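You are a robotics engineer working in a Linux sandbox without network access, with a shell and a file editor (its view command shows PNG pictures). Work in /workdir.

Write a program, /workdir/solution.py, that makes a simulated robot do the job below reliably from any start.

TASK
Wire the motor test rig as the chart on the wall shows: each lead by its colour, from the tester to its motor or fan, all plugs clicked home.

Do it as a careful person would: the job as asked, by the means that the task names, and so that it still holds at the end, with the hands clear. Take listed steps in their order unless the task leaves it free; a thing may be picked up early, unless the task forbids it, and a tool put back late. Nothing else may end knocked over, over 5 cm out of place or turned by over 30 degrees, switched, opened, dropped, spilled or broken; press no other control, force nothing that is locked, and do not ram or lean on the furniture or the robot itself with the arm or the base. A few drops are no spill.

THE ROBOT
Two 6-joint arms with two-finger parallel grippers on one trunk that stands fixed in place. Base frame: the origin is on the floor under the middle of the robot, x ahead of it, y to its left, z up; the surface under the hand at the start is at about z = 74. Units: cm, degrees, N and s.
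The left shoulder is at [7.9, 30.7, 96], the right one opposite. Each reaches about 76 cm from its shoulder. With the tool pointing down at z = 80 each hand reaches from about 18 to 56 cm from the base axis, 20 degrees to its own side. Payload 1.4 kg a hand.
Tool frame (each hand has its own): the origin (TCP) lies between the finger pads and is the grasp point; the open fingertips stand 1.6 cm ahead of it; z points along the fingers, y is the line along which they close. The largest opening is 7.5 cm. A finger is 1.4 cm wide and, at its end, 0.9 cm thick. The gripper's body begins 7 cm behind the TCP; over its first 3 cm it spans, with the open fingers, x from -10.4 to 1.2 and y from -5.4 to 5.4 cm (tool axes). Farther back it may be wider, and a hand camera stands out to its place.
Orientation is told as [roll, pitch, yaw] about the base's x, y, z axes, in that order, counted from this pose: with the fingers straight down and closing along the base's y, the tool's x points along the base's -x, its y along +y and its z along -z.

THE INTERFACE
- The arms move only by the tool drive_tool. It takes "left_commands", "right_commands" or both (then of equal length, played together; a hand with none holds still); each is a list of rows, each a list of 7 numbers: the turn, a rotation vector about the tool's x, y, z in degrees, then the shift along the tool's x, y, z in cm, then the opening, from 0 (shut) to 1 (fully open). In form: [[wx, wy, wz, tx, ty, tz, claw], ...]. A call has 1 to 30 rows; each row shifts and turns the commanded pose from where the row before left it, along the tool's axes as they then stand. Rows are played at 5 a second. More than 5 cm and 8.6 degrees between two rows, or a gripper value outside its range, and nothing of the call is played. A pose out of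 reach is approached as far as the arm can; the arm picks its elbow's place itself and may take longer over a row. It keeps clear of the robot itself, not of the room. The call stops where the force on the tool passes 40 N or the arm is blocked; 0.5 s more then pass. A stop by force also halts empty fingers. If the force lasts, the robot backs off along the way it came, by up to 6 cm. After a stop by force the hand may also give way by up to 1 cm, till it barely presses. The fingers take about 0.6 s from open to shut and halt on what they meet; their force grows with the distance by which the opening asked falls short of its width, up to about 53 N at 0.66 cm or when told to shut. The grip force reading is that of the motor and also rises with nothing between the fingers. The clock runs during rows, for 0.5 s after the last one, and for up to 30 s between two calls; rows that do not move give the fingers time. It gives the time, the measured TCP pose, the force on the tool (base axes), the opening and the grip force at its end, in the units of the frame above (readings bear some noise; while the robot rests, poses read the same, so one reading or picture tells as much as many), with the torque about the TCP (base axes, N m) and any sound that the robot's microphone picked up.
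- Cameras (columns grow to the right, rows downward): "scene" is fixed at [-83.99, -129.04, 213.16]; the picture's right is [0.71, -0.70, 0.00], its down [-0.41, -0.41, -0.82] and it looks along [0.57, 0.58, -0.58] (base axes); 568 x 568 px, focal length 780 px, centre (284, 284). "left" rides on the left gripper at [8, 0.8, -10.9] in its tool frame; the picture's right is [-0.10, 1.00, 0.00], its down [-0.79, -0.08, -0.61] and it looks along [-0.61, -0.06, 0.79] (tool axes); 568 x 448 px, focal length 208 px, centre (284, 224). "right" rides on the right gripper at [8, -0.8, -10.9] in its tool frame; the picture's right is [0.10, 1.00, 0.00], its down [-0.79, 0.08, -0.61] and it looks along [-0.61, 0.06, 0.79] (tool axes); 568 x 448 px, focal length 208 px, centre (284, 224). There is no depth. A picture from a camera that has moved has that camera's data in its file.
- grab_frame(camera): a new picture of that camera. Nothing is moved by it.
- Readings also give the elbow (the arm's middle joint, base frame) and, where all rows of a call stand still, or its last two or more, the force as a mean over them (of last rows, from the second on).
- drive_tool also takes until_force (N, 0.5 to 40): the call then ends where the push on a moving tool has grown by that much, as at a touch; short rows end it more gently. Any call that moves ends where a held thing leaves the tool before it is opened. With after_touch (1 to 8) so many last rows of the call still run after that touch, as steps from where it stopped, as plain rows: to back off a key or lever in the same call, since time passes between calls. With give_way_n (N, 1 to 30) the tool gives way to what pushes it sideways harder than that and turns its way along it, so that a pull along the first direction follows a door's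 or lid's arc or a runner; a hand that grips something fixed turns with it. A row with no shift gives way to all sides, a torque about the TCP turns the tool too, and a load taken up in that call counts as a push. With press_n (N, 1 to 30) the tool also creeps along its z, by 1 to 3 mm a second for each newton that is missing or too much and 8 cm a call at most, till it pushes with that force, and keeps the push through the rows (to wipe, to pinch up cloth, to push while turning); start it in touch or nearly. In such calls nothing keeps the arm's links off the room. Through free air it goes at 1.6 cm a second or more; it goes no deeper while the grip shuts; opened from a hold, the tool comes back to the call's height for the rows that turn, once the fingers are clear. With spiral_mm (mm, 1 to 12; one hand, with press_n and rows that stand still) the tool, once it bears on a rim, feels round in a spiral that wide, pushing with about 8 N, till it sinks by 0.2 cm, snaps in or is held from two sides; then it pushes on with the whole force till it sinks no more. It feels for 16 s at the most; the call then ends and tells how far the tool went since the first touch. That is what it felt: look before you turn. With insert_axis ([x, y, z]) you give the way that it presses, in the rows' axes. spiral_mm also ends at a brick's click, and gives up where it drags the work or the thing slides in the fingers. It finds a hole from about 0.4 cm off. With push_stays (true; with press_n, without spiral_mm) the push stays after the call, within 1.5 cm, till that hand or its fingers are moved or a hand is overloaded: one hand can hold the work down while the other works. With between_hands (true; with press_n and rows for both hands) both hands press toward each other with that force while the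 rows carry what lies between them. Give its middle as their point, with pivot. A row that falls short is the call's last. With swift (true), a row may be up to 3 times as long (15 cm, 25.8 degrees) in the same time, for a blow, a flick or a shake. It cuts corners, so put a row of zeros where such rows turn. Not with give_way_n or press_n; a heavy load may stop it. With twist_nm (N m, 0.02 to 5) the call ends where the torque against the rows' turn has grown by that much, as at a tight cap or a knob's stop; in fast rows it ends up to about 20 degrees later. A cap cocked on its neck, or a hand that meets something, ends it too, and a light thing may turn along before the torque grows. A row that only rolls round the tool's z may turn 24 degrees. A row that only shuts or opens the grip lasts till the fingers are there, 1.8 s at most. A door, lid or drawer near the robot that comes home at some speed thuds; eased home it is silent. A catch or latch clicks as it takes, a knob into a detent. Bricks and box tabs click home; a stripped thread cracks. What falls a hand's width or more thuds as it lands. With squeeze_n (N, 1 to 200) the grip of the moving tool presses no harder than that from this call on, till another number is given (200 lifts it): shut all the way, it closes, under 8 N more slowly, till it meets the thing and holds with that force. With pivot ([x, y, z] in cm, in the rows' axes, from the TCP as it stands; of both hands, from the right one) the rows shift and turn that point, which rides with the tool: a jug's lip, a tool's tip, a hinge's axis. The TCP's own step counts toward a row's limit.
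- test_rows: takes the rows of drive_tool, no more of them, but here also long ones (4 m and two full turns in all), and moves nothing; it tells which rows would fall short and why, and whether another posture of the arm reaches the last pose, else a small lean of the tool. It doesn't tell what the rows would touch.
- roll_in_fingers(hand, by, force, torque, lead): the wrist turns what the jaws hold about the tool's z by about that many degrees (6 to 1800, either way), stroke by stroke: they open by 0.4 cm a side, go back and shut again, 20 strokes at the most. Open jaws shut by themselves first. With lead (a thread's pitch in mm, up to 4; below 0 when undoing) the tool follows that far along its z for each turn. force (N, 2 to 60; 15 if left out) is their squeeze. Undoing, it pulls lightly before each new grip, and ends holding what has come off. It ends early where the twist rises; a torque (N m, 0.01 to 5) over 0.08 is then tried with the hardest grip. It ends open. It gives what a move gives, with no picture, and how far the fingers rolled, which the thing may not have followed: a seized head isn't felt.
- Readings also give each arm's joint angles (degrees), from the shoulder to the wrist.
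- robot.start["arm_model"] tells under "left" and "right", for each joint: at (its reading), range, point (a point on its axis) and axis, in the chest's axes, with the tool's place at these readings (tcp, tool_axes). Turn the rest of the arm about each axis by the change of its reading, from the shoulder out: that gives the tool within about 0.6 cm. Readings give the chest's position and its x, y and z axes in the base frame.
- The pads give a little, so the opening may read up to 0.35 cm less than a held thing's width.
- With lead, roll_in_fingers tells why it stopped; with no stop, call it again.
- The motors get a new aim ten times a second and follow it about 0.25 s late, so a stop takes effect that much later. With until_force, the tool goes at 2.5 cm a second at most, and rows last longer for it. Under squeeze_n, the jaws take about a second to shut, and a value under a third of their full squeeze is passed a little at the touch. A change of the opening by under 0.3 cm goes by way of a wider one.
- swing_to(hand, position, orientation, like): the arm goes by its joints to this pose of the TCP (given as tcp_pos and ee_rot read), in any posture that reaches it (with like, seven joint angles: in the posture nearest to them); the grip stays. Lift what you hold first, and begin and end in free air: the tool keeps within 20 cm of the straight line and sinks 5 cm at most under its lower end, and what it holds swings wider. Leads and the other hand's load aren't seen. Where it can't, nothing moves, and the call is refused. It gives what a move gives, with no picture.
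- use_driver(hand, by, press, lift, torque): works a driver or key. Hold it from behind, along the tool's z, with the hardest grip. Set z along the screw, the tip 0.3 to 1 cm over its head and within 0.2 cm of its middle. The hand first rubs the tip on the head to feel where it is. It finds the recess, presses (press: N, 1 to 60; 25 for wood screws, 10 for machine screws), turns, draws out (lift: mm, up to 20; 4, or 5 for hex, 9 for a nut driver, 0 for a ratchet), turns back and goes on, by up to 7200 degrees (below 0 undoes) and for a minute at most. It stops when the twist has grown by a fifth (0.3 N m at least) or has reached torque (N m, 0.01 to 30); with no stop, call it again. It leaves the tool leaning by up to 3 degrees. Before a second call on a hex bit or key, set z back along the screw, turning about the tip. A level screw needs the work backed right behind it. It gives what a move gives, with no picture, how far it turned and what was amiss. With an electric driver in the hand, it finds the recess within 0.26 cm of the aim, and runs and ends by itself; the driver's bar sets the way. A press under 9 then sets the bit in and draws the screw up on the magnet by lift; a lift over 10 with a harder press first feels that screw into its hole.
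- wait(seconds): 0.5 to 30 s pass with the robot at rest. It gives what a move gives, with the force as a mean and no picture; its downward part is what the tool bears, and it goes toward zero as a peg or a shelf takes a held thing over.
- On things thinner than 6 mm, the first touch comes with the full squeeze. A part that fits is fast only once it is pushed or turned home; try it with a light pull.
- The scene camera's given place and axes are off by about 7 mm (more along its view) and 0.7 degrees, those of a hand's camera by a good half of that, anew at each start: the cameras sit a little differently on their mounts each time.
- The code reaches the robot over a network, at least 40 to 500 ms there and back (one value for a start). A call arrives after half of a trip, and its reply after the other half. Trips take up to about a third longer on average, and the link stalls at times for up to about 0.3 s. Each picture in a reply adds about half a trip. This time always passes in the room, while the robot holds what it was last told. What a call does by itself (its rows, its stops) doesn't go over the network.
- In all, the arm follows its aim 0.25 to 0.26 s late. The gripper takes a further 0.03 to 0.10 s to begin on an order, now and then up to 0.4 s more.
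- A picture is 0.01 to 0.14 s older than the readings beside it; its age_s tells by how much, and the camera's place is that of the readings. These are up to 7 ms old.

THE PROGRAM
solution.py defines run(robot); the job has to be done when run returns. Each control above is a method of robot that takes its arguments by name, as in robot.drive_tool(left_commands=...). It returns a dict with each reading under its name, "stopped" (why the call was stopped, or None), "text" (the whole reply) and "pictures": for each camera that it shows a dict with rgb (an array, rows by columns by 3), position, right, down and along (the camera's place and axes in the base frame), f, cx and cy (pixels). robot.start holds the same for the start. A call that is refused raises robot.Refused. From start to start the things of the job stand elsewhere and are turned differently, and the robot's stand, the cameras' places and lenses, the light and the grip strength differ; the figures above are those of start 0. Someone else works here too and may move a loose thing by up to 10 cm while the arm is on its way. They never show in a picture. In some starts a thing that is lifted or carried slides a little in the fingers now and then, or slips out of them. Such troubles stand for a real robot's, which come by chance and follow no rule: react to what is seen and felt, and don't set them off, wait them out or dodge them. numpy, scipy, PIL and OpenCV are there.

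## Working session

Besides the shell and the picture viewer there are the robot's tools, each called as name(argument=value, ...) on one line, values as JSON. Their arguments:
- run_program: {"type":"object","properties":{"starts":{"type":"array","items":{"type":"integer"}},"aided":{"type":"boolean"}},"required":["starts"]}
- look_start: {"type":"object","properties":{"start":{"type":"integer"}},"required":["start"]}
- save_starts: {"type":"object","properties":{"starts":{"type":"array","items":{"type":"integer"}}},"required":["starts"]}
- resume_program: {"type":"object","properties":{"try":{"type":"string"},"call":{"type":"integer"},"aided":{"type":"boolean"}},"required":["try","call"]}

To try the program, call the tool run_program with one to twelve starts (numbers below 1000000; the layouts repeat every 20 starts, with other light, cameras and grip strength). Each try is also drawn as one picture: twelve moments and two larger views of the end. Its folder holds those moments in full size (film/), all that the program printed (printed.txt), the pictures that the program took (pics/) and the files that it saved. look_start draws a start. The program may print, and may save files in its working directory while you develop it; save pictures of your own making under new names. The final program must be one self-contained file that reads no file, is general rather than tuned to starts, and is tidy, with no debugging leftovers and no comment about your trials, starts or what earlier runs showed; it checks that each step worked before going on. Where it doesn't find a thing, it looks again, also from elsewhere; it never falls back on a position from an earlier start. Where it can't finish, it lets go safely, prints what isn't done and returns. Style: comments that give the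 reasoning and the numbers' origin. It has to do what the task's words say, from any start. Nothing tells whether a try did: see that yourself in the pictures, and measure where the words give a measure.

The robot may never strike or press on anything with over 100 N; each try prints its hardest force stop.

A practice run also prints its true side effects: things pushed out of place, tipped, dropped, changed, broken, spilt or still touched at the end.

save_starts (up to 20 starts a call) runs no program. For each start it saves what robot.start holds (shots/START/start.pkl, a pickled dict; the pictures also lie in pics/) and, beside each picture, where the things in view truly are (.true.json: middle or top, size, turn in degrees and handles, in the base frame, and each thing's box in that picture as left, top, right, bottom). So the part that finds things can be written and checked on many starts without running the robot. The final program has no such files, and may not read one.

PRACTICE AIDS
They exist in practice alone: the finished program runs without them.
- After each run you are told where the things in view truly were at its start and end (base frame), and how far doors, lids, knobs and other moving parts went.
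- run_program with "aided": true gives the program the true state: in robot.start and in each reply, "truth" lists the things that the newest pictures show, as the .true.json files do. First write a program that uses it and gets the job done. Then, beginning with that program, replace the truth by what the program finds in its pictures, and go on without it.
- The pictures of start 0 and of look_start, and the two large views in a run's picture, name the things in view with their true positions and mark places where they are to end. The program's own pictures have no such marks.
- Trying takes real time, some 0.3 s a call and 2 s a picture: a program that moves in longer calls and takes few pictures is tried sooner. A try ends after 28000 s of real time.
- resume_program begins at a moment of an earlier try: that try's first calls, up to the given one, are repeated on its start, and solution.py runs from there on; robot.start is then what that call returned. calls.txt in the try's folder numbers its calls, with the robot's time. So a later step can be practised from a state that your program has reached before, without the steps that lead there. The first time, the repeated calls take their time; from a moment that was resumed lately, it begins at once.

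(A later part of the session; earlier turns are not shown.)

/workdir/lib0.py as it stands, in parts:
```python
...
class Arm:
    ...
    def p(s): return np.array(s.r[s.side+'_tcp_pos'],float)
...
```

View /workdir/runs/004_start10/film.png

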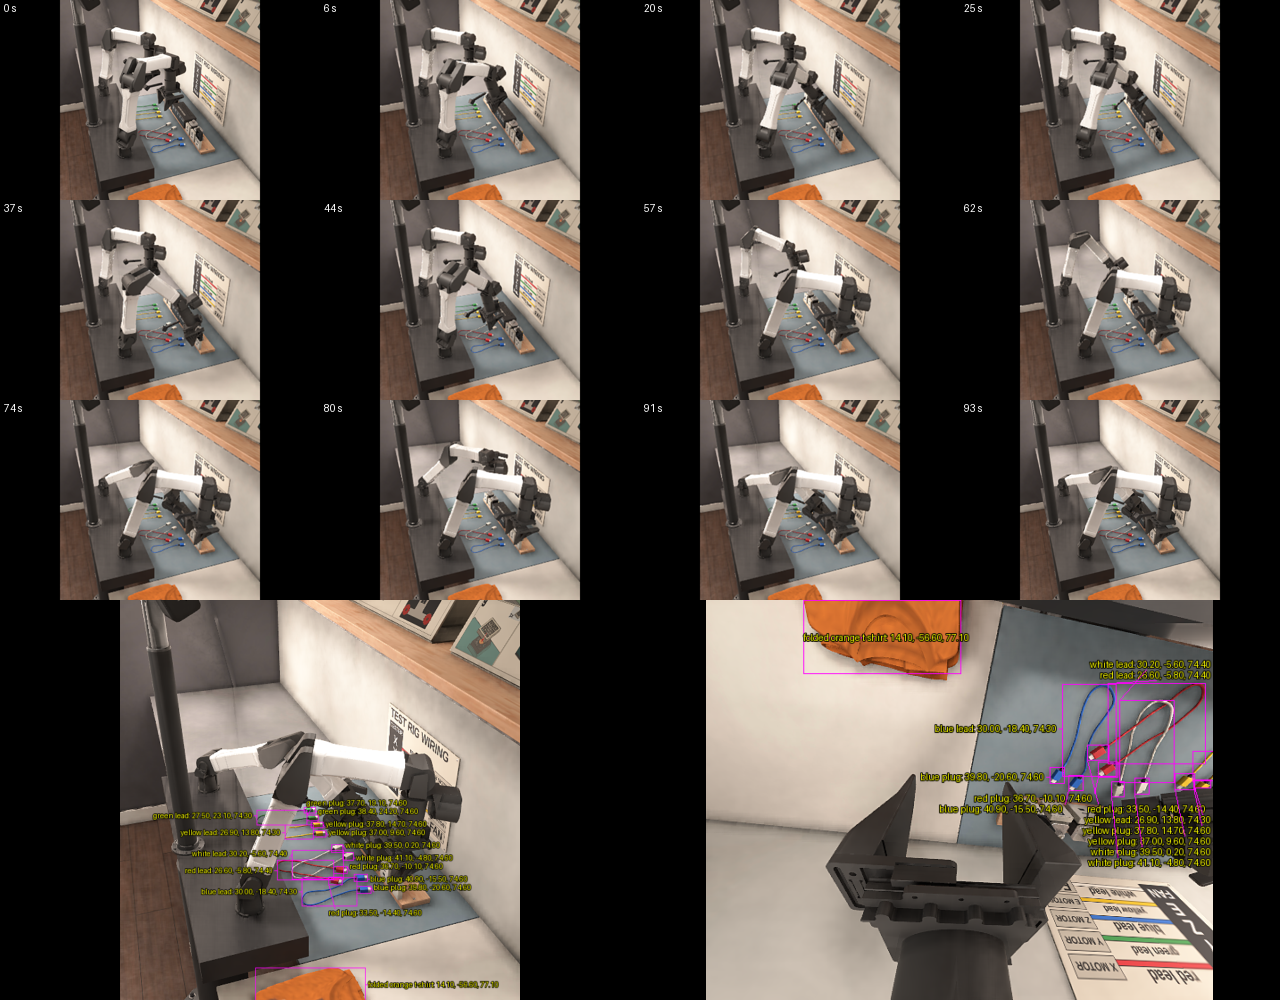

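```bash
cd /workdir; cat > dv.py <<'E'
import pickle,numpy as np,cv2,json
from PIL import Image
from scipy.spatial.transform import Rotation as Rot
def load(run): return pickle.load(open(f'runs/{run}/log.pkl','rb'))
def camR(p): return np.array([p['right'],p['down'],p['along']],float).T
def proj(p,X):
    c=(np.asarray(X,float)-p['position'])@camR(p)
    return np.stack([p['cx']+p['f']*c[...,0]/c[...,2],p['cy']+p['f']*c[...,1]/c[...,2]],-1)
def save(im,n='a'): Image.fromarray(np.clip(im,0,255).astype(np.uint8)).save(f'view/{n}.png')
def up(im,k): return cv2.resize(np.ascontiguousarray(im),None,fx=k,fy=k,interpolation=cv2.INTER_CUBIC)
def tile(ims,cols):
    h=max(i.shape[0] for i in ims); w=max(i.shape[1] for i in ims)
    ims=[np.pad(i,((0,h-i.shape[0]),(0,w-i.shape[1]),(0,0))) for i in ims]
    while len(ims)%cols: ims.append(np.zeros_like(ims[0]))
    return np.vstack([np.hstack(ims[i:i+cols]) for i in range(0,len(ims),cols)])
E
python3 - <<'E'
from dv import *
L=load('004_start4')['log']
ims=[]
for i in (6,8,10,30,32):
    im=L[i]['pic']['rgb'][::-1,::-1][140:290]
    ims.append(up(im,2.6))
save(np.vstack(ims))
E
```

```text
(no output)
```

View /workdir/view/a.png

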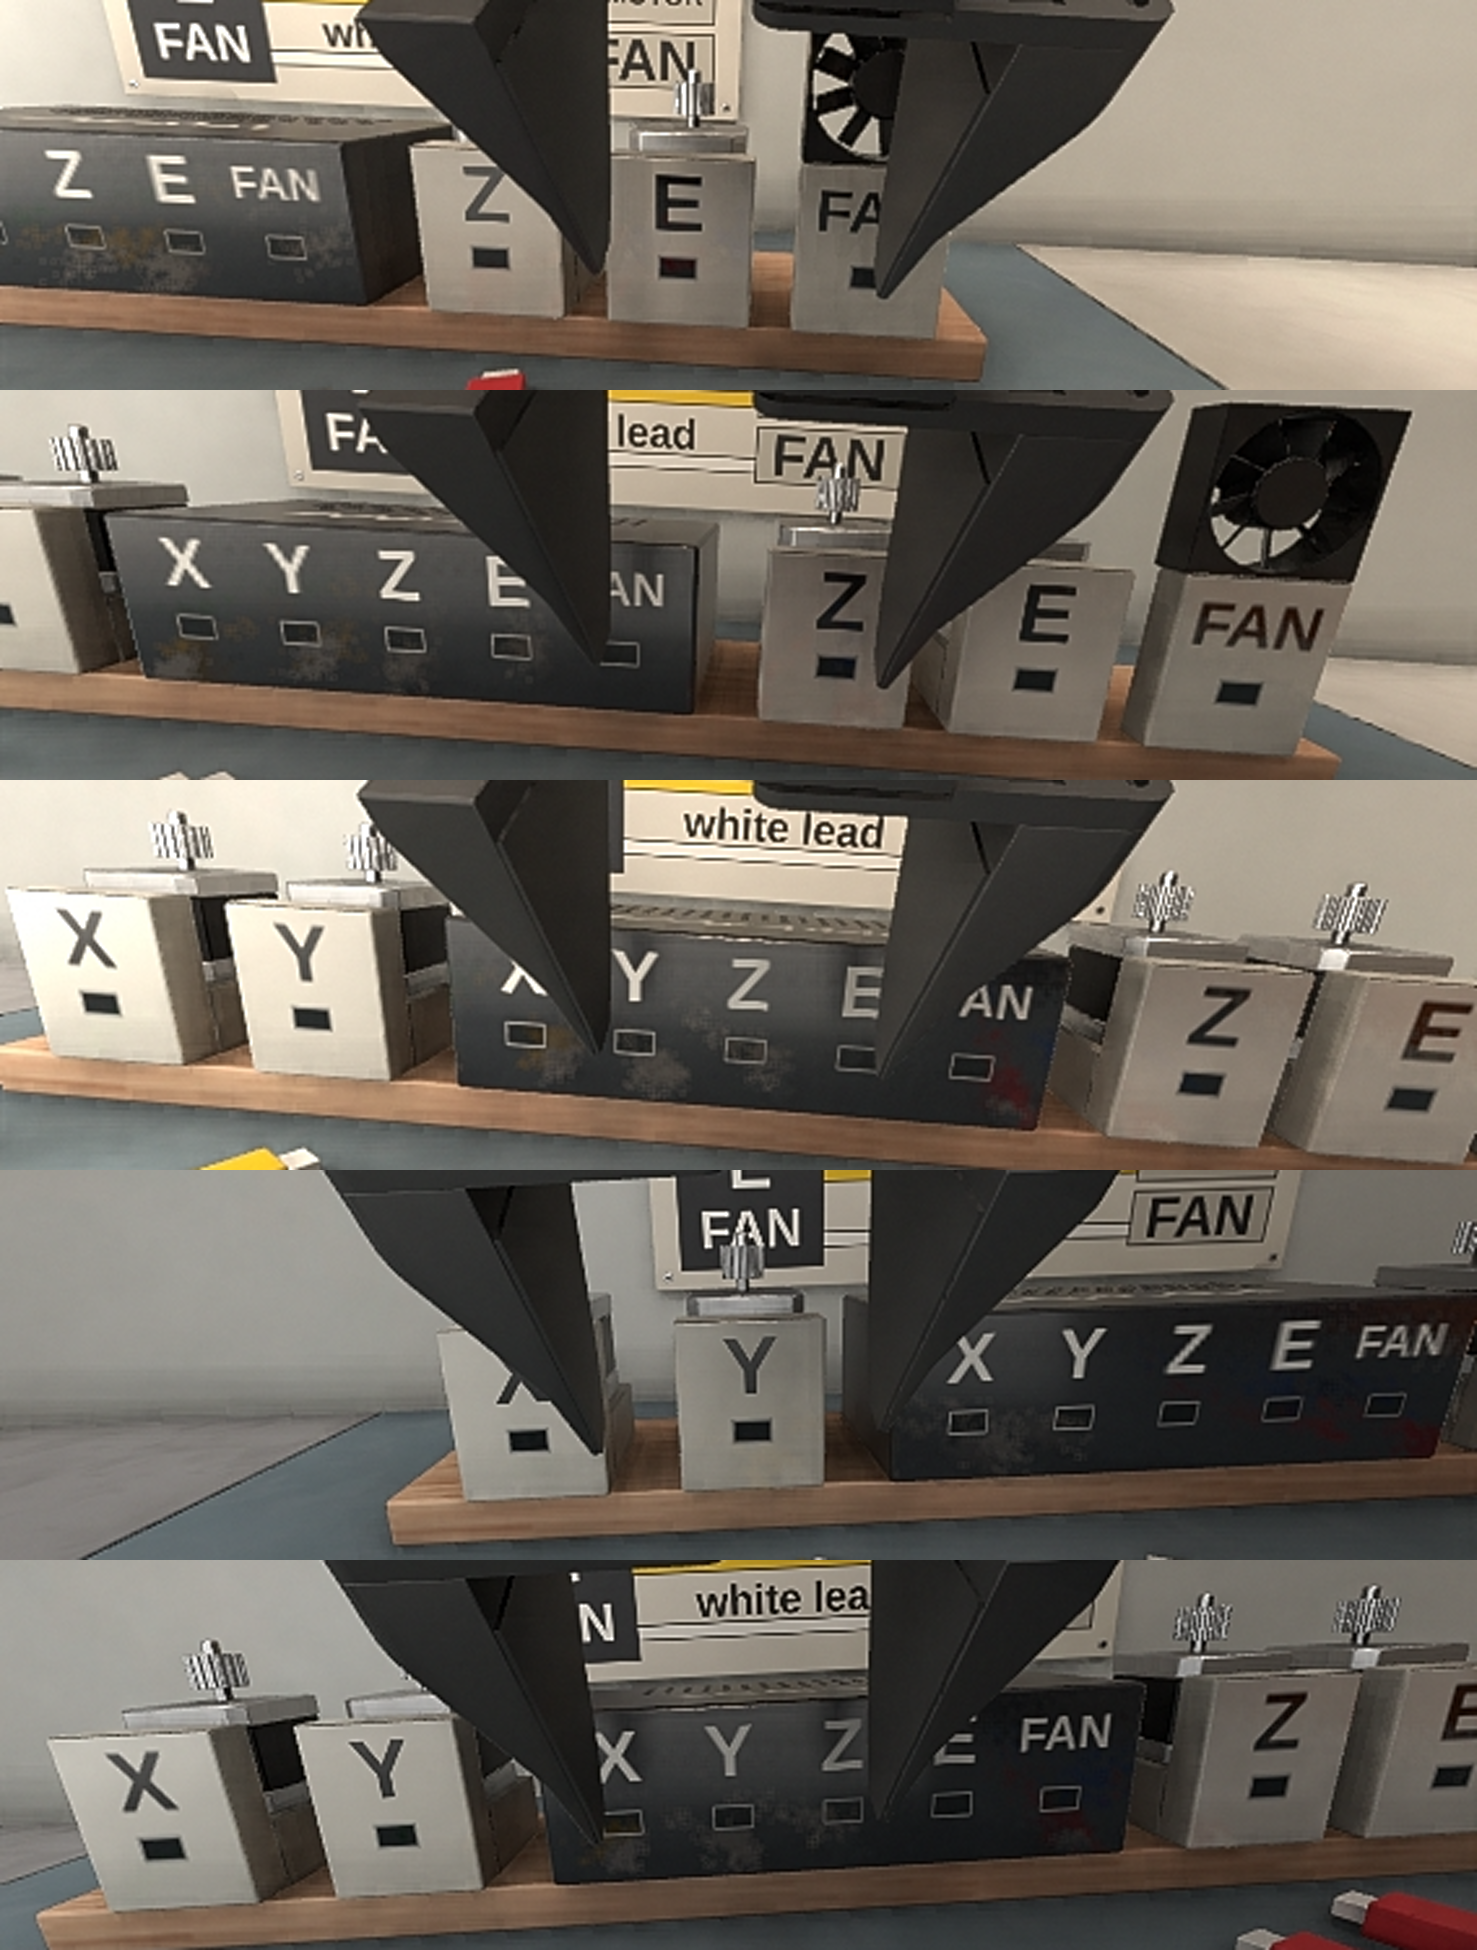

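```bash
cd /workdir; cat > ba0.py <<'E'
from dv import *
from scipy.optimize import least_squares
L=load('004_start4')['log']
obs={6:dict(tZ=(86,237),tE=(184,242),tF=(285,247),mZ=(490,258),mE=(677,268),tBR=(366,303),tTR=(340,143),eTL=(609,153),eTR=(755,158),eBR=(752,327),eBL=(607,320),bRT=(985,342),bRB=(983,380)),
8:dict(tX=(197,627),tY=(300,633),tZ=(405,640),tE=(511,647),tF=(619,654),mZ=(836,667),mE=(1034,680),mF=(1240,693),tTL=(108,517),tBL=(146,676),tTR=(697,546),tBR=(695,713),fTL=(1190,573),fTR=(1353,583),fBL=(1162,745),fBR=(1298,755),fan=(1411,410),eTR=(1134,568),eBR=(1100,742),eBL=(952,733),bRT=(1341,762)),
10:dict(mX=(101,1003),mY=(313,1019),tX=(526,1035),tY=(635,1043),tZ=(745,1051),tF=(972,1067),mZ=(1201,1084),mE=(1411,1100),xTL=(6,886),xTR=(148,895),xBR=(185,1063),xBL=(48,1055),yTL=(226,901),yTR=(370,910),yBR=(391,1079),yBL=(253,1070),tBL=(458,1085),tTL=(446,915),tBR=(1037,1130)),
30:dict(mX=(529,1440),mY=(752,1431),tX=(968,1422),tY=(1074,1417),tZ=(1179,1413),tE=(1283,1409),tF=(1385,1405),yTL=(674,1321),yTR=(826,1316),yBR=(824,1485),yBL=(683,1490),bLT=(388,1503),bLB=(393,1543),xBL=(466,1501),xBR=(609,1494),tBL=(892,1481)),
32:dict(mX=(164,1849),mY=(396,1836),tY=(733,1817),tZ=(843,1811),tE=(952,1805),tF=(1060,1799),mZ=(1269,1787),xTL=(48,1738),xTR=(226,1728),xBR=(259,1902),xBL=(98,1912),bLT=(38,1916),tBR=(1124,1850),tTR=(1146,1680),tBL=(555,1882))}
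ids=list(obs); O=[]
for k,i in enumerate(ids):
    for n,(u,v) in obs[i].items():
        u=(u+.5)/2.6; v=(v-390*k+.5)/2.6+140
        O.append((k,n,np.array([568-u,448-v])))
names=sorted({o[1] for o in O})
def cam(k,x):
    p=dict(L[ids[k]]['pic']); R=Rot.from_rotvec(x[3:]).as_matrix()@camR(p)
    p['position']=p['position']+x[:3]; p['right'],p['down'],p['along']=R.T; return p
X0={}
for k,n,uv in O:
    p=L[ids[k]]['pic']; d=camR(p)@[(uv[0]-284)/p['f'],(uv[1]-224)/p['f'],1]
    X0[n]=p['position']+d*(53-p['position'][0])/d[0]
def res(x):
    C=x[:30].reshape(5,6); X=x[30:].reshape(-1,3); cs=[cam(k,C[k]) for k in range(5)]
    return np.r_[np.concatenate([proj(cs[k],X[names.index(n)])-uv for k,n,uv in O])/0.4,(C/[.4,.4,.4,.06,.06,.06]).ravel(),(X[:,0]-53)/20]
s=least_squares(res,np.r_[np.zeros(30),np.concatenate([X0[n] for n in names])])
print(np.std(s.fun[:2*len(O)])*.4)
C=s.x[:30].reshape(5,6); print(np.c_[C[:,:3],np.degrees(C[:,3:])].round(2))
X=dict(zip(names,s.x[30:].reshape(-1,3)))
ey=X['mX']-X['mE']; ey/=np.linalg.norm(ey); ez=sum(X[a+'T'+b]-X[a+'B'+b] for a in 'xyte' for b in 'LR'); ez-=ey*(ez@ey); ez/=np.linalg.norm(ez)
R=np.array([np.cross(ey,ez),ey,ez]).T; print(X['tZ'],Rot.from_matrix(R).as_euler('xyz',degrees=True))
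for n in names: print(n,((X[n]-X['tZ'])@R).round(2),sum(o[1]==n for o in O))
E
python3 ba0.py
```

```text
0.22215652252339463
[[-0.12 -0.21  0.03  2.4   0.33 -0.98]
 [-0.07  0.13  0.13  1.44 -0.06 -1.46]
 [ 0.21 -0.05  0.08  0.76 -0.27 -1.38]
 [-0.16 -0.35 -0.01 -0.73 -0.14  3.18]
 [ 0.16  0.48 -0.23  0.03  0.07  2.61]]
[51.05250671  1.59098841 78.89455269] [ 1.23078914 -3.40273208  1.05914414]
bLB [ 2.23 28.08 -4.76] 1
bLT [ 0.87 27.04 -2.44] 2
bRB [  1.04 -33.02  -4.38] 1
bRT [  0.31 -32.49  -2.41] 2
eBL [ -0.03 -18.9   -2.14] 2
eBR [  0.22 -24.12  -2.24] 2
eTL [  1.79 -18.64   3.59] 1
eTR [  0.49 -23.94   3.87] 2
fBL [  1.25 -27.11  -2.73] 1
fBR [  1.16 -31.93  -2.72] 1
fTL [  1.64 -26.65   3.63] 1
fTR [  1.53 -32.01   3.63] 1
fan [  1.86 -32.17   9.19] 1
mE [  0.16 -21.39  -0.07] 3
mF [  1.34 -29.34  -0.53] 1
mX [ 0.16 21.64 -0.07] 3
mY [ 0.08 14.38 -0.04] 3
mZ [  0.13 -14.73  -0.04] 4
tBL [ 0.06  9.63 -2.01] 4
tBR [ 0.13 -9.94 -2.09] 4
tE [ 0.01 -3.65 -0.01] 4
tF [ 0.06 -7.34 -0.02] 5
tTL [0.24 9.7  3.65] 2
tTR [ 0.28 -9.85  3.78] 3
tX [-0.04  7.21  0.  ] 3
tY [-0.03  3.62  0.02] 4
tZ [0. 0. 0.] 5
xBL [-0.03 23.95 -2.03] 3
xBR [ 0.17 19.26 -2.09] 3
xTL [-0.49 22.93  3.72] 2
xTR [-1.93 16.8   3.98] 2
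yBL [ 0.06 16.76 -2.05] 2
yBR [ 0.07 11.97 -2.06] 2
yTL [ 0.21 16.73  3.66] 2
yTR [ 0.06 12.    3.69] 2
```

```bash
cd /workdir; cat >> ba0.py <<'E'
P=dict(tX=(7.2,0),tY=(3.6,0),tZ=(0,0),tE=(-3.6,0),tF=(-7.2,0),mX=(21.4,0),mY=(14.3,0),mZ=(-14.3,0),mE=(-21.3,0),mF=(-28.3,0),tBL=(9.6,-2.05),tBR=(-9.6,-2.05),yBL=(16.7,-2.05),yBR=(11.9,-2.05),yTL=(16.7,3.66),yTR=(11.9,3.66),tTL=(9.6,3.66),tTR=(-9.6,3.66))
K=np.array([[207.9,0,284],[0,207.9,224],[0,0,1]])
ims=[]
for k,(y0,y1) in zip((3,2,1,0),((27,8),(11,-11),(-11,-32),(-2,-25))):
    o=[(P[n],uv) for kk,n,uv in O if kk==k and n in P]
    H,_=cv2.findHomography(np.array([a for a,b in o],float),np.array([b for a,b in o])-.5)
    S=60;A=np.array([[-1/S,0,y0],[0,-1/S,4.5],[0,0,1]])
    im=cv2.warpPerspective(L[ids[k]]['pic']['rgb'],H@A,((y0-y1)*S,int(6.5*S)),flags=cv2.INTER_CUBIC|cv2.WARP_INVERSE_MAP)
    for y in range(y1,y0+1): cv2.line(im,((y0-y)*S,0),((y0-y)*S,12),(255,255,0)); cv2.putText(im,str(y),((y0-y)*S+2,22),0,.4,(255,0,0))
    for z in range(-2,5): cv2.line(im,(0,int((4.5-z)*S)),(14,int((4.5-z)*S)),(255,0,0))
    ims.append(im)
save(tile(ims,1))
E
python3 ba0.py >/dev/null; fc-list 2>/dev/null | head; python3 -c "import matplotlib; print(matplotlib.__version__)"; pip list 2>/dev/null | head -30
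```

```text
Traceback (most recent call last):
  File "<string>", line 1, in <module>
    import matplotlib; print(matplotlib.__version__)
    ^^^^^^^^^^^^^^^^^
ModuleNotFoundError: No module named 'matplotlib'
```

View /workdir/view/a.png

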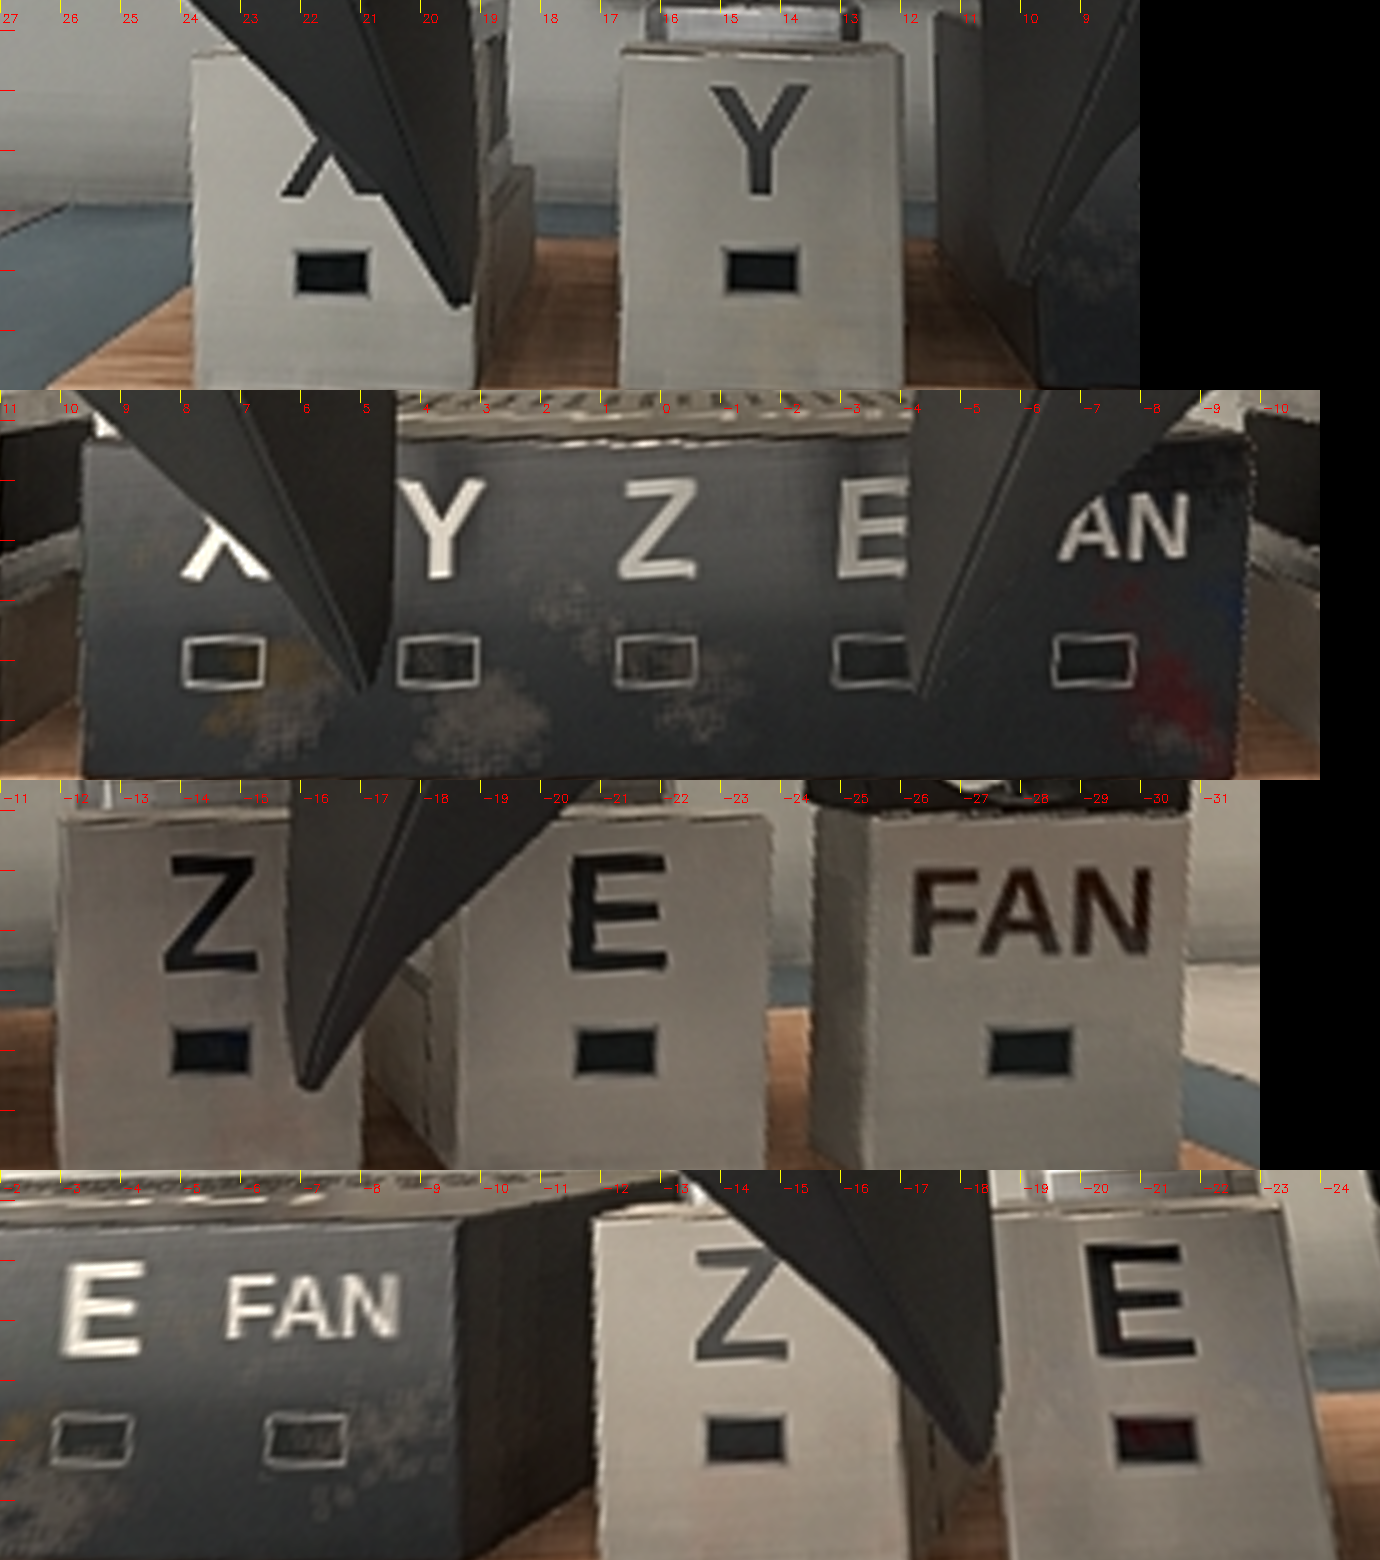

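```bash
cd /workdir; python3 - <<'E'
from dv import *
L=load('004_start4')['log']
ims=[]
for i in (1,2,4,24,25,27):
    s=L[i]['side'];print(i,L[i]['r'][s+'_width'],L[i]['r'][s+'_grasp_force'])
    im=L[i]['pic']['rgb'][::-1,::-1][80:280,120:470]
    im=(255*(im/255.)**.55)
    im=up(im.astype(np.uint8),2.4)
    for x in range(120,470,20): cv2.putText(im,str(x),(int((x-120)*2.4),10),0,.33,(255,0,0)); cv2.line(im,(int((x-120)*2.4),0),(int((x-120)*2.4),16),(255,0,0))
    ims.append(im)
save(tile([ims[i] for i in (0,3,1,4,2,5)],2))
E
```

```text
1 0.0 35.1
2 1.59 0.0
4 7.49 0.0
24 0.01 39.7
25 1.58 0.1
27 7.5 0.0
```

View /workdir/view/a.png

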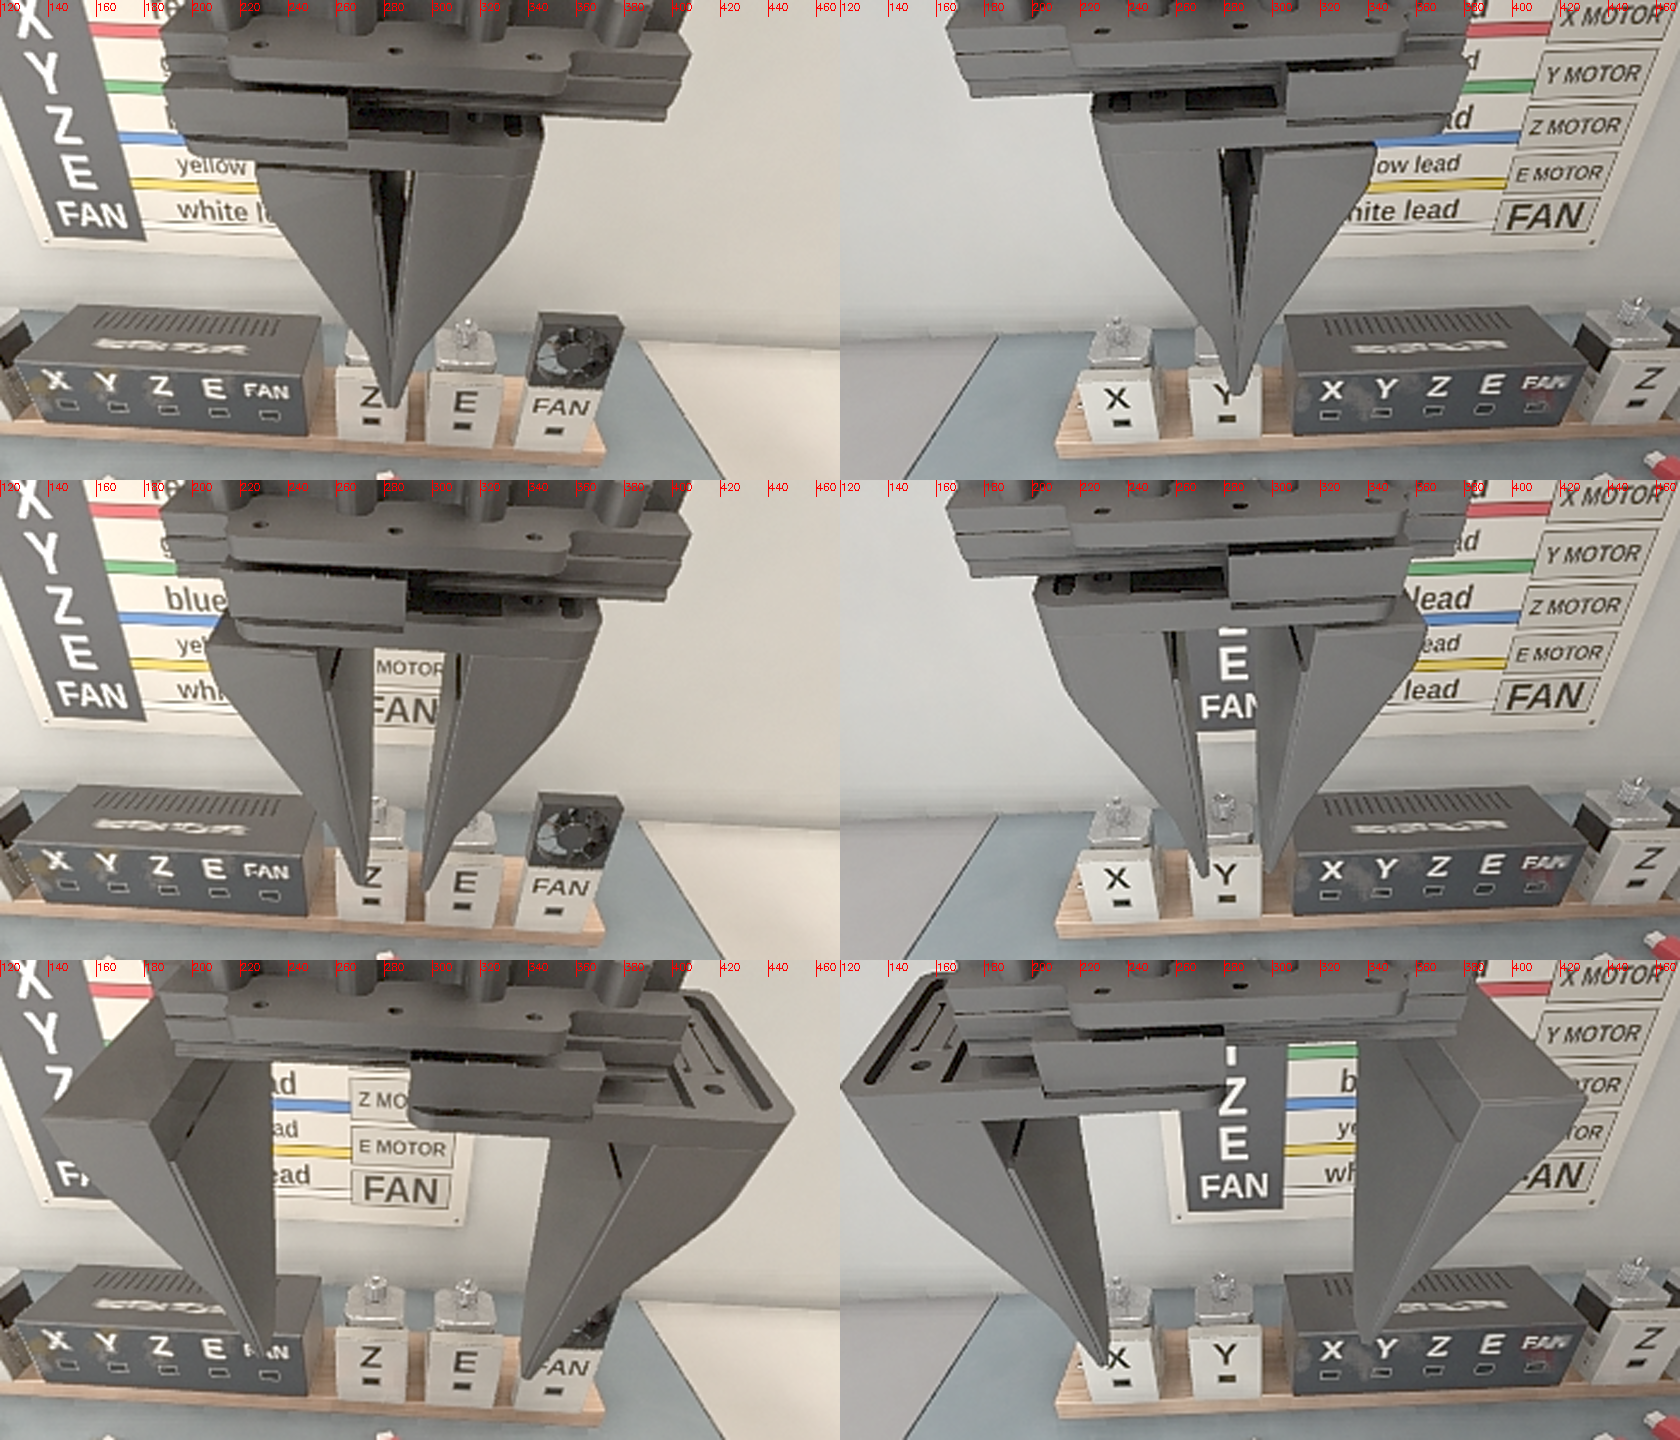

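```bash
cd /workdir; cat > rigm.py <<'E'
import numpy as np, cv2
from scipy.spatial.transform import Rotation as Rot
from scipy.optimize import least_squares
F=207.9
GL=dict(
X=[[(1038,0),(684,561),(330,0),(18,0),(506,741),(59,1409),(371,1409),(684,911),(997,1409),(1307,1409),(879,741),(1348,0)]],
Y=[[(831,578),(831,0),(537,0),(537,578),(35,1409),(344,1409),(682,813),(1024,1409),(1333,1409)]],
Z=[[(1192,0),(61,0),(61,209),(823,1178),(137,1178),(137,1409),(1151,1409),(1151,1204),(389,231),(1192,231)]],
E=[[(137,0),(137,1409),(1245,1409),(1245,1181),(432,1181),(432,827),(1184,827),(1184,599),(432,599),(432,228),(1286,228),(1286,0)]],
F=[[(432,1181),(432,745),(1153,745),(1153,517),(432,517),(432,0),(137,0),(137,1409),(1176,1409),(1176,1181)]],
A=[[(1133,0),(1008,360),(471,360),(346,0),(51,0),(565,1409),(913,1409),(1425,0)],[(739,1192),(537,582),(942,582)]],
N=[[(995,0),(381,1085),(399,831),(399,0),(137,0),(137,1409),(474,1409),(1097,315),(1079,590),(1079,1409),(1341,1409),(1341,0)]])
def word(t,kern=-113):
    off=dict(F=0,A=1251+kern,N=1251+kern+1479) if t=='FAN' else {t:0}
    ps=[np.array(p,float)+[off[c],0] for c in t for p in GL[c]]
    a=np.vstack(ps); c=(a.min(0)+a.max(0))/2
    return [(p-c)/1409 for p in ps]
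NAMES=['X','Y','Z','E','FAN']
SY={('t',n):y for n,y in zip(NAMES,(7.2,3.6,0,-3.6,-7.2))}|{('m',n):y for n,y in zip(NAMES,(21.4,14.3,-14.3,-21.4,-28.5))}
LET={k:[0,2.2,{('t',0):1.62,('t',1):1.05,('m',0):1.83,('m',1):1.42}[k[0],k[1]=='FAN']] for k in SY}
S=0.06
def draw(polys,hw,hh,sig):
    n=6; W,H=2*round(hw/S)+1,2*round(hh/S)+1
    im=np.zeros((H*n,W*n),np.uint8)
    cv2.fillPoly(im,[np.round((p*[1,-1]/S*n+[W*n/2-.5,H*n/2-.5])*16).astype(np.int32) for p in polys],255,shift=4)
    return cv2.GaussianBlur(cv2.resize(im.astype(np.float32)/255,(W,H),interpolation=cv2.INTER_AREA),(0,0),sig/S)
def rect(w,h): return np.array([(-w,-h),(w,-h),(w,h),(-w,h)])/2
def marks():
    out=[]
    for k,y in SY.items():
        dy,z,h=LET[k]; ps=[p*h for p in word(k[1])]; sg=1 if k[0]=='t' else -1
        out.append(dict(k=k,kind='L',c=np.array([0,y+dy,z]),ps=ps,hw=np.vstack(ps)[:,0].max()+.3,hh=h/2+.3,sg=sg))
        out.append(dict(k=k,kind='S',c=np.array([0,y,0.]),ps=[rect(1.4,.9),rect(1.22,.72)] if sg>0 else [rect(1.28,.78)],hw=1.0,hh=.75,sg=sg))
    return out
def pix(R,p,X):
    c=(X-p)@R
    return c[...,:2]/np.maximum(c[...,2:],1e-3)*F+[283.5,223.5]
def patch(im,R,p,c,W,H,s=S):
    gy,gz=np.meshgrid(c[1]-(np.arange(W)-(W-1)/2)*s,c[2]-(np.arange(H)-(H-1)/2)*s)
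    uv=pix(R,p,np.stack([0*gy,gy,gz],-1)).astype(np.float32)
    ok=(uv[...,0]>2)&(uv[...,0]<565)&(uv[...,1]>2)&(uv[...,1]<445)
    return cv2.remap(im,uv[...,0],uv[...,1],cv2.INTER_CUBIC),ok,uv
def onplane(R,p,uv):
    d=np.c_[(uv-[283.5,223.5])/F,np.ones(len(uv))]@R.T
    return p-d*(p[0]/d[:,:1])
def solve(R,p,obs,R0,p0,sp=1.0,sr=4.0,scale=1.5):
    uv=np.array([o[0] for o in obs]); X=np.array([o[1] for o in obs]); Wt=np.array([o[2] for o in obs])
    w=np.ones(len(obs)); x=np.r_[p-p0,Rot.from_matrix(R@R0.T).as_rotvec()]
    def e(x): return np.einsum('nij,nj->ni',Wt,(onplane(Rot.from_rotvec(x[3:]).as_matrix()@R0,p0+x[:3],uv)-X)[:,1:])
    for it in range(4):
        s=least_squares(lambda x:np.r_[(e(x)*w[:,None]).ravel(),x[:3]/sp,np.degrees(x[3:])/sr],x,method='lm'); x=s.x
        r=np.linalg.norm(e(x),axis=1); w=1/np.sqrt(1+(r/scale)**2)
    return Rot.from_rotvec(x[3:]).as_matrix()@R0,p0+x[:3],r,np.linalg.inv(s.jac.T@s.jac)
def cmpx(R,p,c): 
    return .1/np.sqrt(abs(np.linalg.det(pix(R,p,c+np.array([[0,.1,0],[0,0,.1]]))-pix(R,p,c))))
def coarse(g,R,p,M,rng=3.0):
    obs=[]
    for m in M:
        if m['kind']!='L': continue
        s=M[M.index(m)+1] if 0 else None
    for L,Sk in zip(M[::2],M[1::2]):
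        c=np.array([0,Sk['c'][1],1.3])
        ps=[q+[c[1]-m['c'][1],m['c'][2]-c[2]] for m in (L,Sk) for q in m['ps']]
        T=L['sg']*draw(ps,max(1.6,L['hw']),2.2,.9*cmpx(R,p,c))[::2,::2]
        n=int(rng/S/2); I,ok,_=patch(g,R,p,c,T.shape[1]+2*n,T.shape[0]+2*n,2*S)
        if ok.mean()<.6: continue
        N=cv2.matchTemplate(I,T,cv2.TM_CCOEFF_NORMED); _,v,_,(j,i)=cv2.minMaxLoc(N)
        if v>.62: obs.append((pix(R,p,c-np.array([0,j-n,i-n])*2*S),c,np.eye(2)/.15))
    return obs
def fine(g,R,p,M,free=None):
    obs=[]
    for m in M:
        if (m['c']-p)@R[:,2]<4: continue
        k=cmpx(R,p,m['c']); T=m['sg']*draw(m['ps'],m['hw'],m['hh'],min(.85*k,.3))
        I,ok,uv=patch(g,R,p,m['c'],T.shape[1],T.shape[0])
        if free is not None: ok&=cv2.remap(free,uv[...,0],uv[...,1],cv2.INTER_NEAREST)>0
        if ok.mean()<.3: continue
        gi,gj=np.gradient(T); ii,jj=np.indices(T.shape)
        A=np.stack([T,gj/S,gi/S,cv2.Laplacian(T,-1),1+0*T,ii*.1,jj*.1],-1)[ok]; b=I[ok]
        if A[:,0].std()<.4*T.std(): continue
        w=np.ones(len(b))
        for it in range(3):
            H=A.T@(A*w[:,None])+1e-6*np.eye(7); x=np.linalg.solve(H,A.T@(b*w)); r=b-A@x
            sd=1.48*np.median(abs(r))+.01*abs(x[0])+1e-3; w=1/(1+(r/2.5/sd)**2)
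        q=x[0]*A[:,0].std()/r.std()
        if q<1.3: continue
        d=x[1:3]/x[0]
        cov=np.linalg.inv(H)[1:3,1:3]*(r.std()/x[0])**2*(k/S)**2*6+np.eye(2)*(.08*k)**2
        obs.append((pix(R,p,m['c']+[0,*d]),m['c'],np.linalg.cholesky(np.linalg.inv(cov)).T,m,q,np.sqrt(np.diag(cov))))
    return obs
def gray(rgb): return rgb.astype(np.float32).mean(2)
def register(rgb,R0,p0,M,rng=3.0,free=None):
    g=gray(rgb); R,p=R0,p0
    for r in (rng,1.0):
        o=coarse(g,R,p,M,r)
        if len(o)<2: return None
        R,p,_,_=solve(R,p,o,R0,p0)
    for it in range(4):
        o=fine(g,R,p,M,free)
        if len(o)<4: return None
        R,p,r,C=solve(R,p,o,R0,p0)
    return R,p,o,r,C
E
cat > t1.py <<'E'
from dv import *; from rigm import *; import time
L=load('004_start4')['log']; M=marks()
G=Rot.from_euler('z',1,degrees=True).as_matrix(); g0=np.array([51.0,1.6,78.6])
out={}
for i,l in enumerate(L):
    R0=Rot.from_matrix(G.T@camR(l['pic'])).as_matrix(); p0=G.T@(l['pic']['position']-g0)
    t=time.time(); r=register(l['pic']['rgb'],R0,p0,M)
    if r is None: print(i,'fail'); continue
    R,p,o,res,C=r; out[i]=(R,p,o)
    print(i,l['r'][l['side']+'_tcp_pos'],l['r'][l['side']+'_ee_rot'][1],(p-p0).round(2),np.degrees(Rot.from_matrix(R@R0.T).as_rotvec()).round(1),len(o),'%.1f'%np.median(res),(np.sqrt(np.diag(C))*[1,1,1,57,57,57]).round(2)[[2,4]],'%.1f'%(time.time()-t))
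pickle.dump(out,open('reg4.pkl','wb'))
E
python3 t1.py
```

```text
0 [35.86, -14.91, 94.94] -19.8 [-0.43  1.39  1.05] [-1.5  1.4 -2.9] 10 0.9 [0.33 0.67] 0.5
1 [35.92, -15.02, 94.9] -19.8 [-0.64  1.21  0.96] [-1.3  1.2 -3.1] 10 1.2 [0.34 0.69] 0.5
2 [35.91, -15.01, 94.95] -19.8 [-0.67  1.28  0.91] [-1.5  0.9 -3. ] 10 1.0 [0.36 0.73] 0.5
3 [35.9, -15.0, 94.94] -19.8 [-0.42  1.21  0.8 ] [-1.3  1.1 -2.9] 10 0.8 [0.34 0.69] 0.5
4 [35.89, -14.99, 94.93] -19.8 [-0.57  1.33  0.96] [-1.6  1.1 -3.1] 10 1.6 [0.38 0.76] 0.5
5 [46.99, -28.08, 82.11] -39.9 [-2.29  0.76  0.56] [-0.  -1.5 -4.7] 6 3.1 [0.62 1.77] 0.4
6 [46.91, -21.96, 81.05] -39.7 [-1.06  0.56 -0.48] [ 0.5 -2.6 -2.8] 5 2.7 [0.75 2.21] 0.6
7 [47.05, -15.89, 81.05] -39.9 [-0.86  0.8  -0.48] [ 0.3 -2.2 -3.1] 9 3.6 [0.63 1.98] 0.5
8 [47.04, -9.84, 81.0] -39.9 [-0.43  0.56 -0.68] [ 0.1 -2.5 -2.6] 7 4.9 [0.5  1.61] 0.5
9 [47.02, -3.94, 80.95] -39.8 [0.12 0.48 0.52] [-0.2  1.9 -2.2] 9 7.5 [0.13 0.45] 0.5
10 [47.15, 1.99, 81.0] -39.8 [ 0.52 -0.03  0.14] [-0.3  1.1 -1.1] 9 1.8 [0.13 0.45] 0.4
11 [47.06, 6.46, 81.05] -39.8 [ 0.58 -0.24  0.04] [-0.5  1.1 -1.3] 10 2.8 [0.13 0.44] 0.4
12 [47.06, 6.46, 81.08] -39.8 [ 0.58 -0.24  0.  ] [-0.5  1.1 -1.3] 10 3.2 [0.13 0.44] 0.4
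13 [47.07, 6.46, 81.08] -39.8 [ 0.58 -0.24  0.04] [-0.5  1.2 -1.3] 10 2.9 [0.13 0.45] 0.4
14 [47.97, -7.61, 86.85] -44.9 [-0.61  0.85 -0.74] [-0.6 -2.3 -3.1] 10 3.7 [0.22 0.74] 0.5
15 [48.07, -19.56, 86.94] -44.9 [-1.72  0.88 -0.82] [-0.1 -4.1 -3.3] 7 1.1 [0.5  1.55] 0.4
16 [48.0, -31.6, 86.94] -44.9 [-0.43 -1.66 -0.76] [ 3.5 -2.7  2.3] 6 4.2 [0.23 0.79] 0.4
17 [43.19, -23.58, 82.19] -35.3 [-0.83  0.06  0.54] [ 0.5  0.8 -2.3] 9 1.5 [0.43 1.05] 0.5
18 fail
19 [35.1, -23.61, 81.92] -29.9 [-1.35  0.73  0.59] [ 0.   0.5 -3.3] 8 2.7 [0.67 1.24] 0.5
20 [35.02, -38.64, 81.91] -20.1 [0.59 1.34 1.19] [ 1.2  1.7 -2.3] 5 0.8 [0.52 0.97] 0.4
21 [35.05, -8.63, 81.94] -20.0 [0.76 0.55 0.4 ] [-0.7  1.3 -2.2] 8 1.7 [0.34 0.74] 0.5
22 [39.04, -23.58, 89.97] 0.0 [-0.86  0.91  1.02] [-1.5 -0.5 -3.1] 10 2.3 [0.37 0.92] 0.4
23 [35.99, 14.97, 94.92] -19.7 [ 0.35  0.66 -0.88] [-1.9  1.3  2.7] 7 1.8 [0.42 0.87] 0.5
24 [35.99, 14.97, 94.98] -19.9 [ 0.08  1.03 -1.45] [-2.2  0.2  2.4] 8 1.6 [0.39 0.8 ] 0.5
25 [36.0, 14.98, 94.99] -19.9 [ 0.12  1.   -1.38] [-2.1  0.3  2.4] 8 1.5 [0.38 0.77] 0.5
26 [36.0, 14.99, 94.99] -19.9 [ 0.93  0.75 -0.68] [-1.9  2.1  2.7] 9 1.0 [0.38 0.83] 0.5
27 [36.0, 15.0, 94.98] -19.9 [ 0.53  0.96 -1.02] [-2.1  1.2  2.4] 8 1.1 [0.39 0.82] 0.5
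28 [47.05, 28.19, 81.98] -40.0 [ 0.27 -1.04 -0.23] [-3.3  1.9  2.8] 5 0.4 [0.37 1.18] 0.4
29 [46.93, 22.09, 80.98] -39.7 [ 0.34 -0.71  0.67] [-2.3  4.3  3. ] 7 1.6 [0.47 1.62] 0.4
30 [47.08, 16.06, 81.1] -40.0 [ 0.26 -0.25  0.48] [-1.8  3.7  2.9] 8 1.8 [0.46 1.56] 0.4
31 [47.08, 9.97, 81.04] -40.0 [ 0.26  0.1  -0.35] [-1.4  1.   2.9] 8 2.2 [0.13 0.42] 0.4
32 [47.08, 3.93, 81.01] -40.0 [ 0.37  0.43 -0.25] [-1.   1.4  2.9] 11 3.3 [0.16 0.53] 0.4
33 [47.09, -1.99, 80.96] -39.9 [ 0.15  0.88 -0.22] [-0.7  1.6  2.3] 7 1.3 [0.15 0.49] 0.5
34 [47.08, -7.98, 81.0] -39.9 [-0.06  0.95 -0.45] [-0.5  1.   2.1] 8 0.7 [0.12 0.4 ] 0.4
35 [47.08, -14.0, 81.04] -39.9 [-0.22  1.   -0.97] [-0.4 -0.6  1.9] 7 7.2 [0.57 1.84] 0.5
36 [46.75, -15.41, 80.97] -39.9 [-0.06  1.14 -0.83] [-0.3  0.   2.2] 6 1.5 [0.54 1.75] 0.5
37 [47.82, -1.39, 86.79] -44.9 [ 0.18  0.91 -0.51] [-1.4  1.3  2.3] 10 1.6 [0.11 0.37] 0.5
38 [47.77, 10.61, 86.84] -45.0 [ 0.22  0.12 -0.54] [-1.6  1.5  2.9] 11 3.7 [0.17 0.6 ] 0.4
39 [47.71, 22.67, 86.89] -44.9 [ 0.46 -0.66  0.14] [-2.7  4.1  2.7] 8 2.0 [0.26 0.92] 0.4
40 [42.87, 14.66, 82.0] -35.3 [ 0.4  -0.04  0.51] [-1.4  4.7  2.8] 7 1.4 [0.42 1.23] 0.5
41 [42.75, 14.54, 81.99] -34.8 [0.82 0.08 0.29] [-1.2  2.1  3.5] 8 2.2 [0.39 1.16] 0.4
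42 fail
43 [34.83, 29.67, 81.96] -20.3 [ 0.83 -1.26  0.17] [-2.3  2.4  3.8] 6 1.1 [0.8  1.66] 0.4
44 [34.68, -0.41, 82.07] -20.1 [ 0.27  1.12 -0.3 ] [-0.   0.8  2.8] 8 1.8 [0.43 0.89] 0.5
45 fail
```

```bash
cd /workdir; cat > t2.py <<'E'
from dv import *; from rigm import *; import rigm
L=load('004_start4')['log']; reg=pickle.load(open('reg4.pkl','rb'))
M=marks()
ims=[]
for i in (8,32,7,30):
    R,p,o=reg[i]; g=gray(L[i]['pic']['rgb'])
    print(i,[(''.join(x[3]['k'])+x[3]['kind'],round(float(x[4]),1)) for x in o])
    row=[]
    for m in M:
        if m['kind']=='S':continue
        c=m['c']*[1,1,0]+[0,0,1.3]
        I,ok,_=patch(L[i]['pic']['rgb'],R,p,c,160,160,.03)
        if ok.mean()<.9: continue
        for mm in (m,M[[id(a) for a in M].index(id(m))+1]):
            cv2.polylines(I,[np.round((((q+[c[1]-mm['c'][1],mm['c'][2]-c[2]])*[1,-1])/.03+79.5)*16).astype(np.int32) for q in mm['ps']],True,(255,0,0),1,cv2.LINE_AA,4)
        row.append(I)
    ims.append(np.hstack(row))
save(tile(ims,1))
E
python3 t2.py
```

```text
8 [('tXL', 2.3), ('tYL', 3.1), ('tZL', 2.8), ('mEL', 1.4), ('mES', 4.4), ('mFANL', 2.2), ('mFANS', 3.5)]
32 [('tXL', 1.8), ('tYL', 3.4), ('tZL', 1.6), ('tFANL', 2.5), ('mXL', 5.3), ('mXS', 3.9), ('mYL', 2.3), ('mYS', 3.2), ('mZL', 6.0), ('mZS', 4.7), ('mES', 1.3)]
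7 [('tXL', 1.9), ('tYL', 2.7), ('tZL', 2.7), ('tEL', 2.7), ('tFANL', 1.9), ('mEL', 1.3), ('mES', 2.0), ('mFANL', 1.3), ('mFANS', 2.8)]
30 [('tXL', 1.8), ('tYL', 4.1), ('tZL', 2.8), ('tEL', 3.0), ('tFANL', 2.5), ('mXS', 3.1), ('mYL', 2.5), ('mYS', 3.2)]
```

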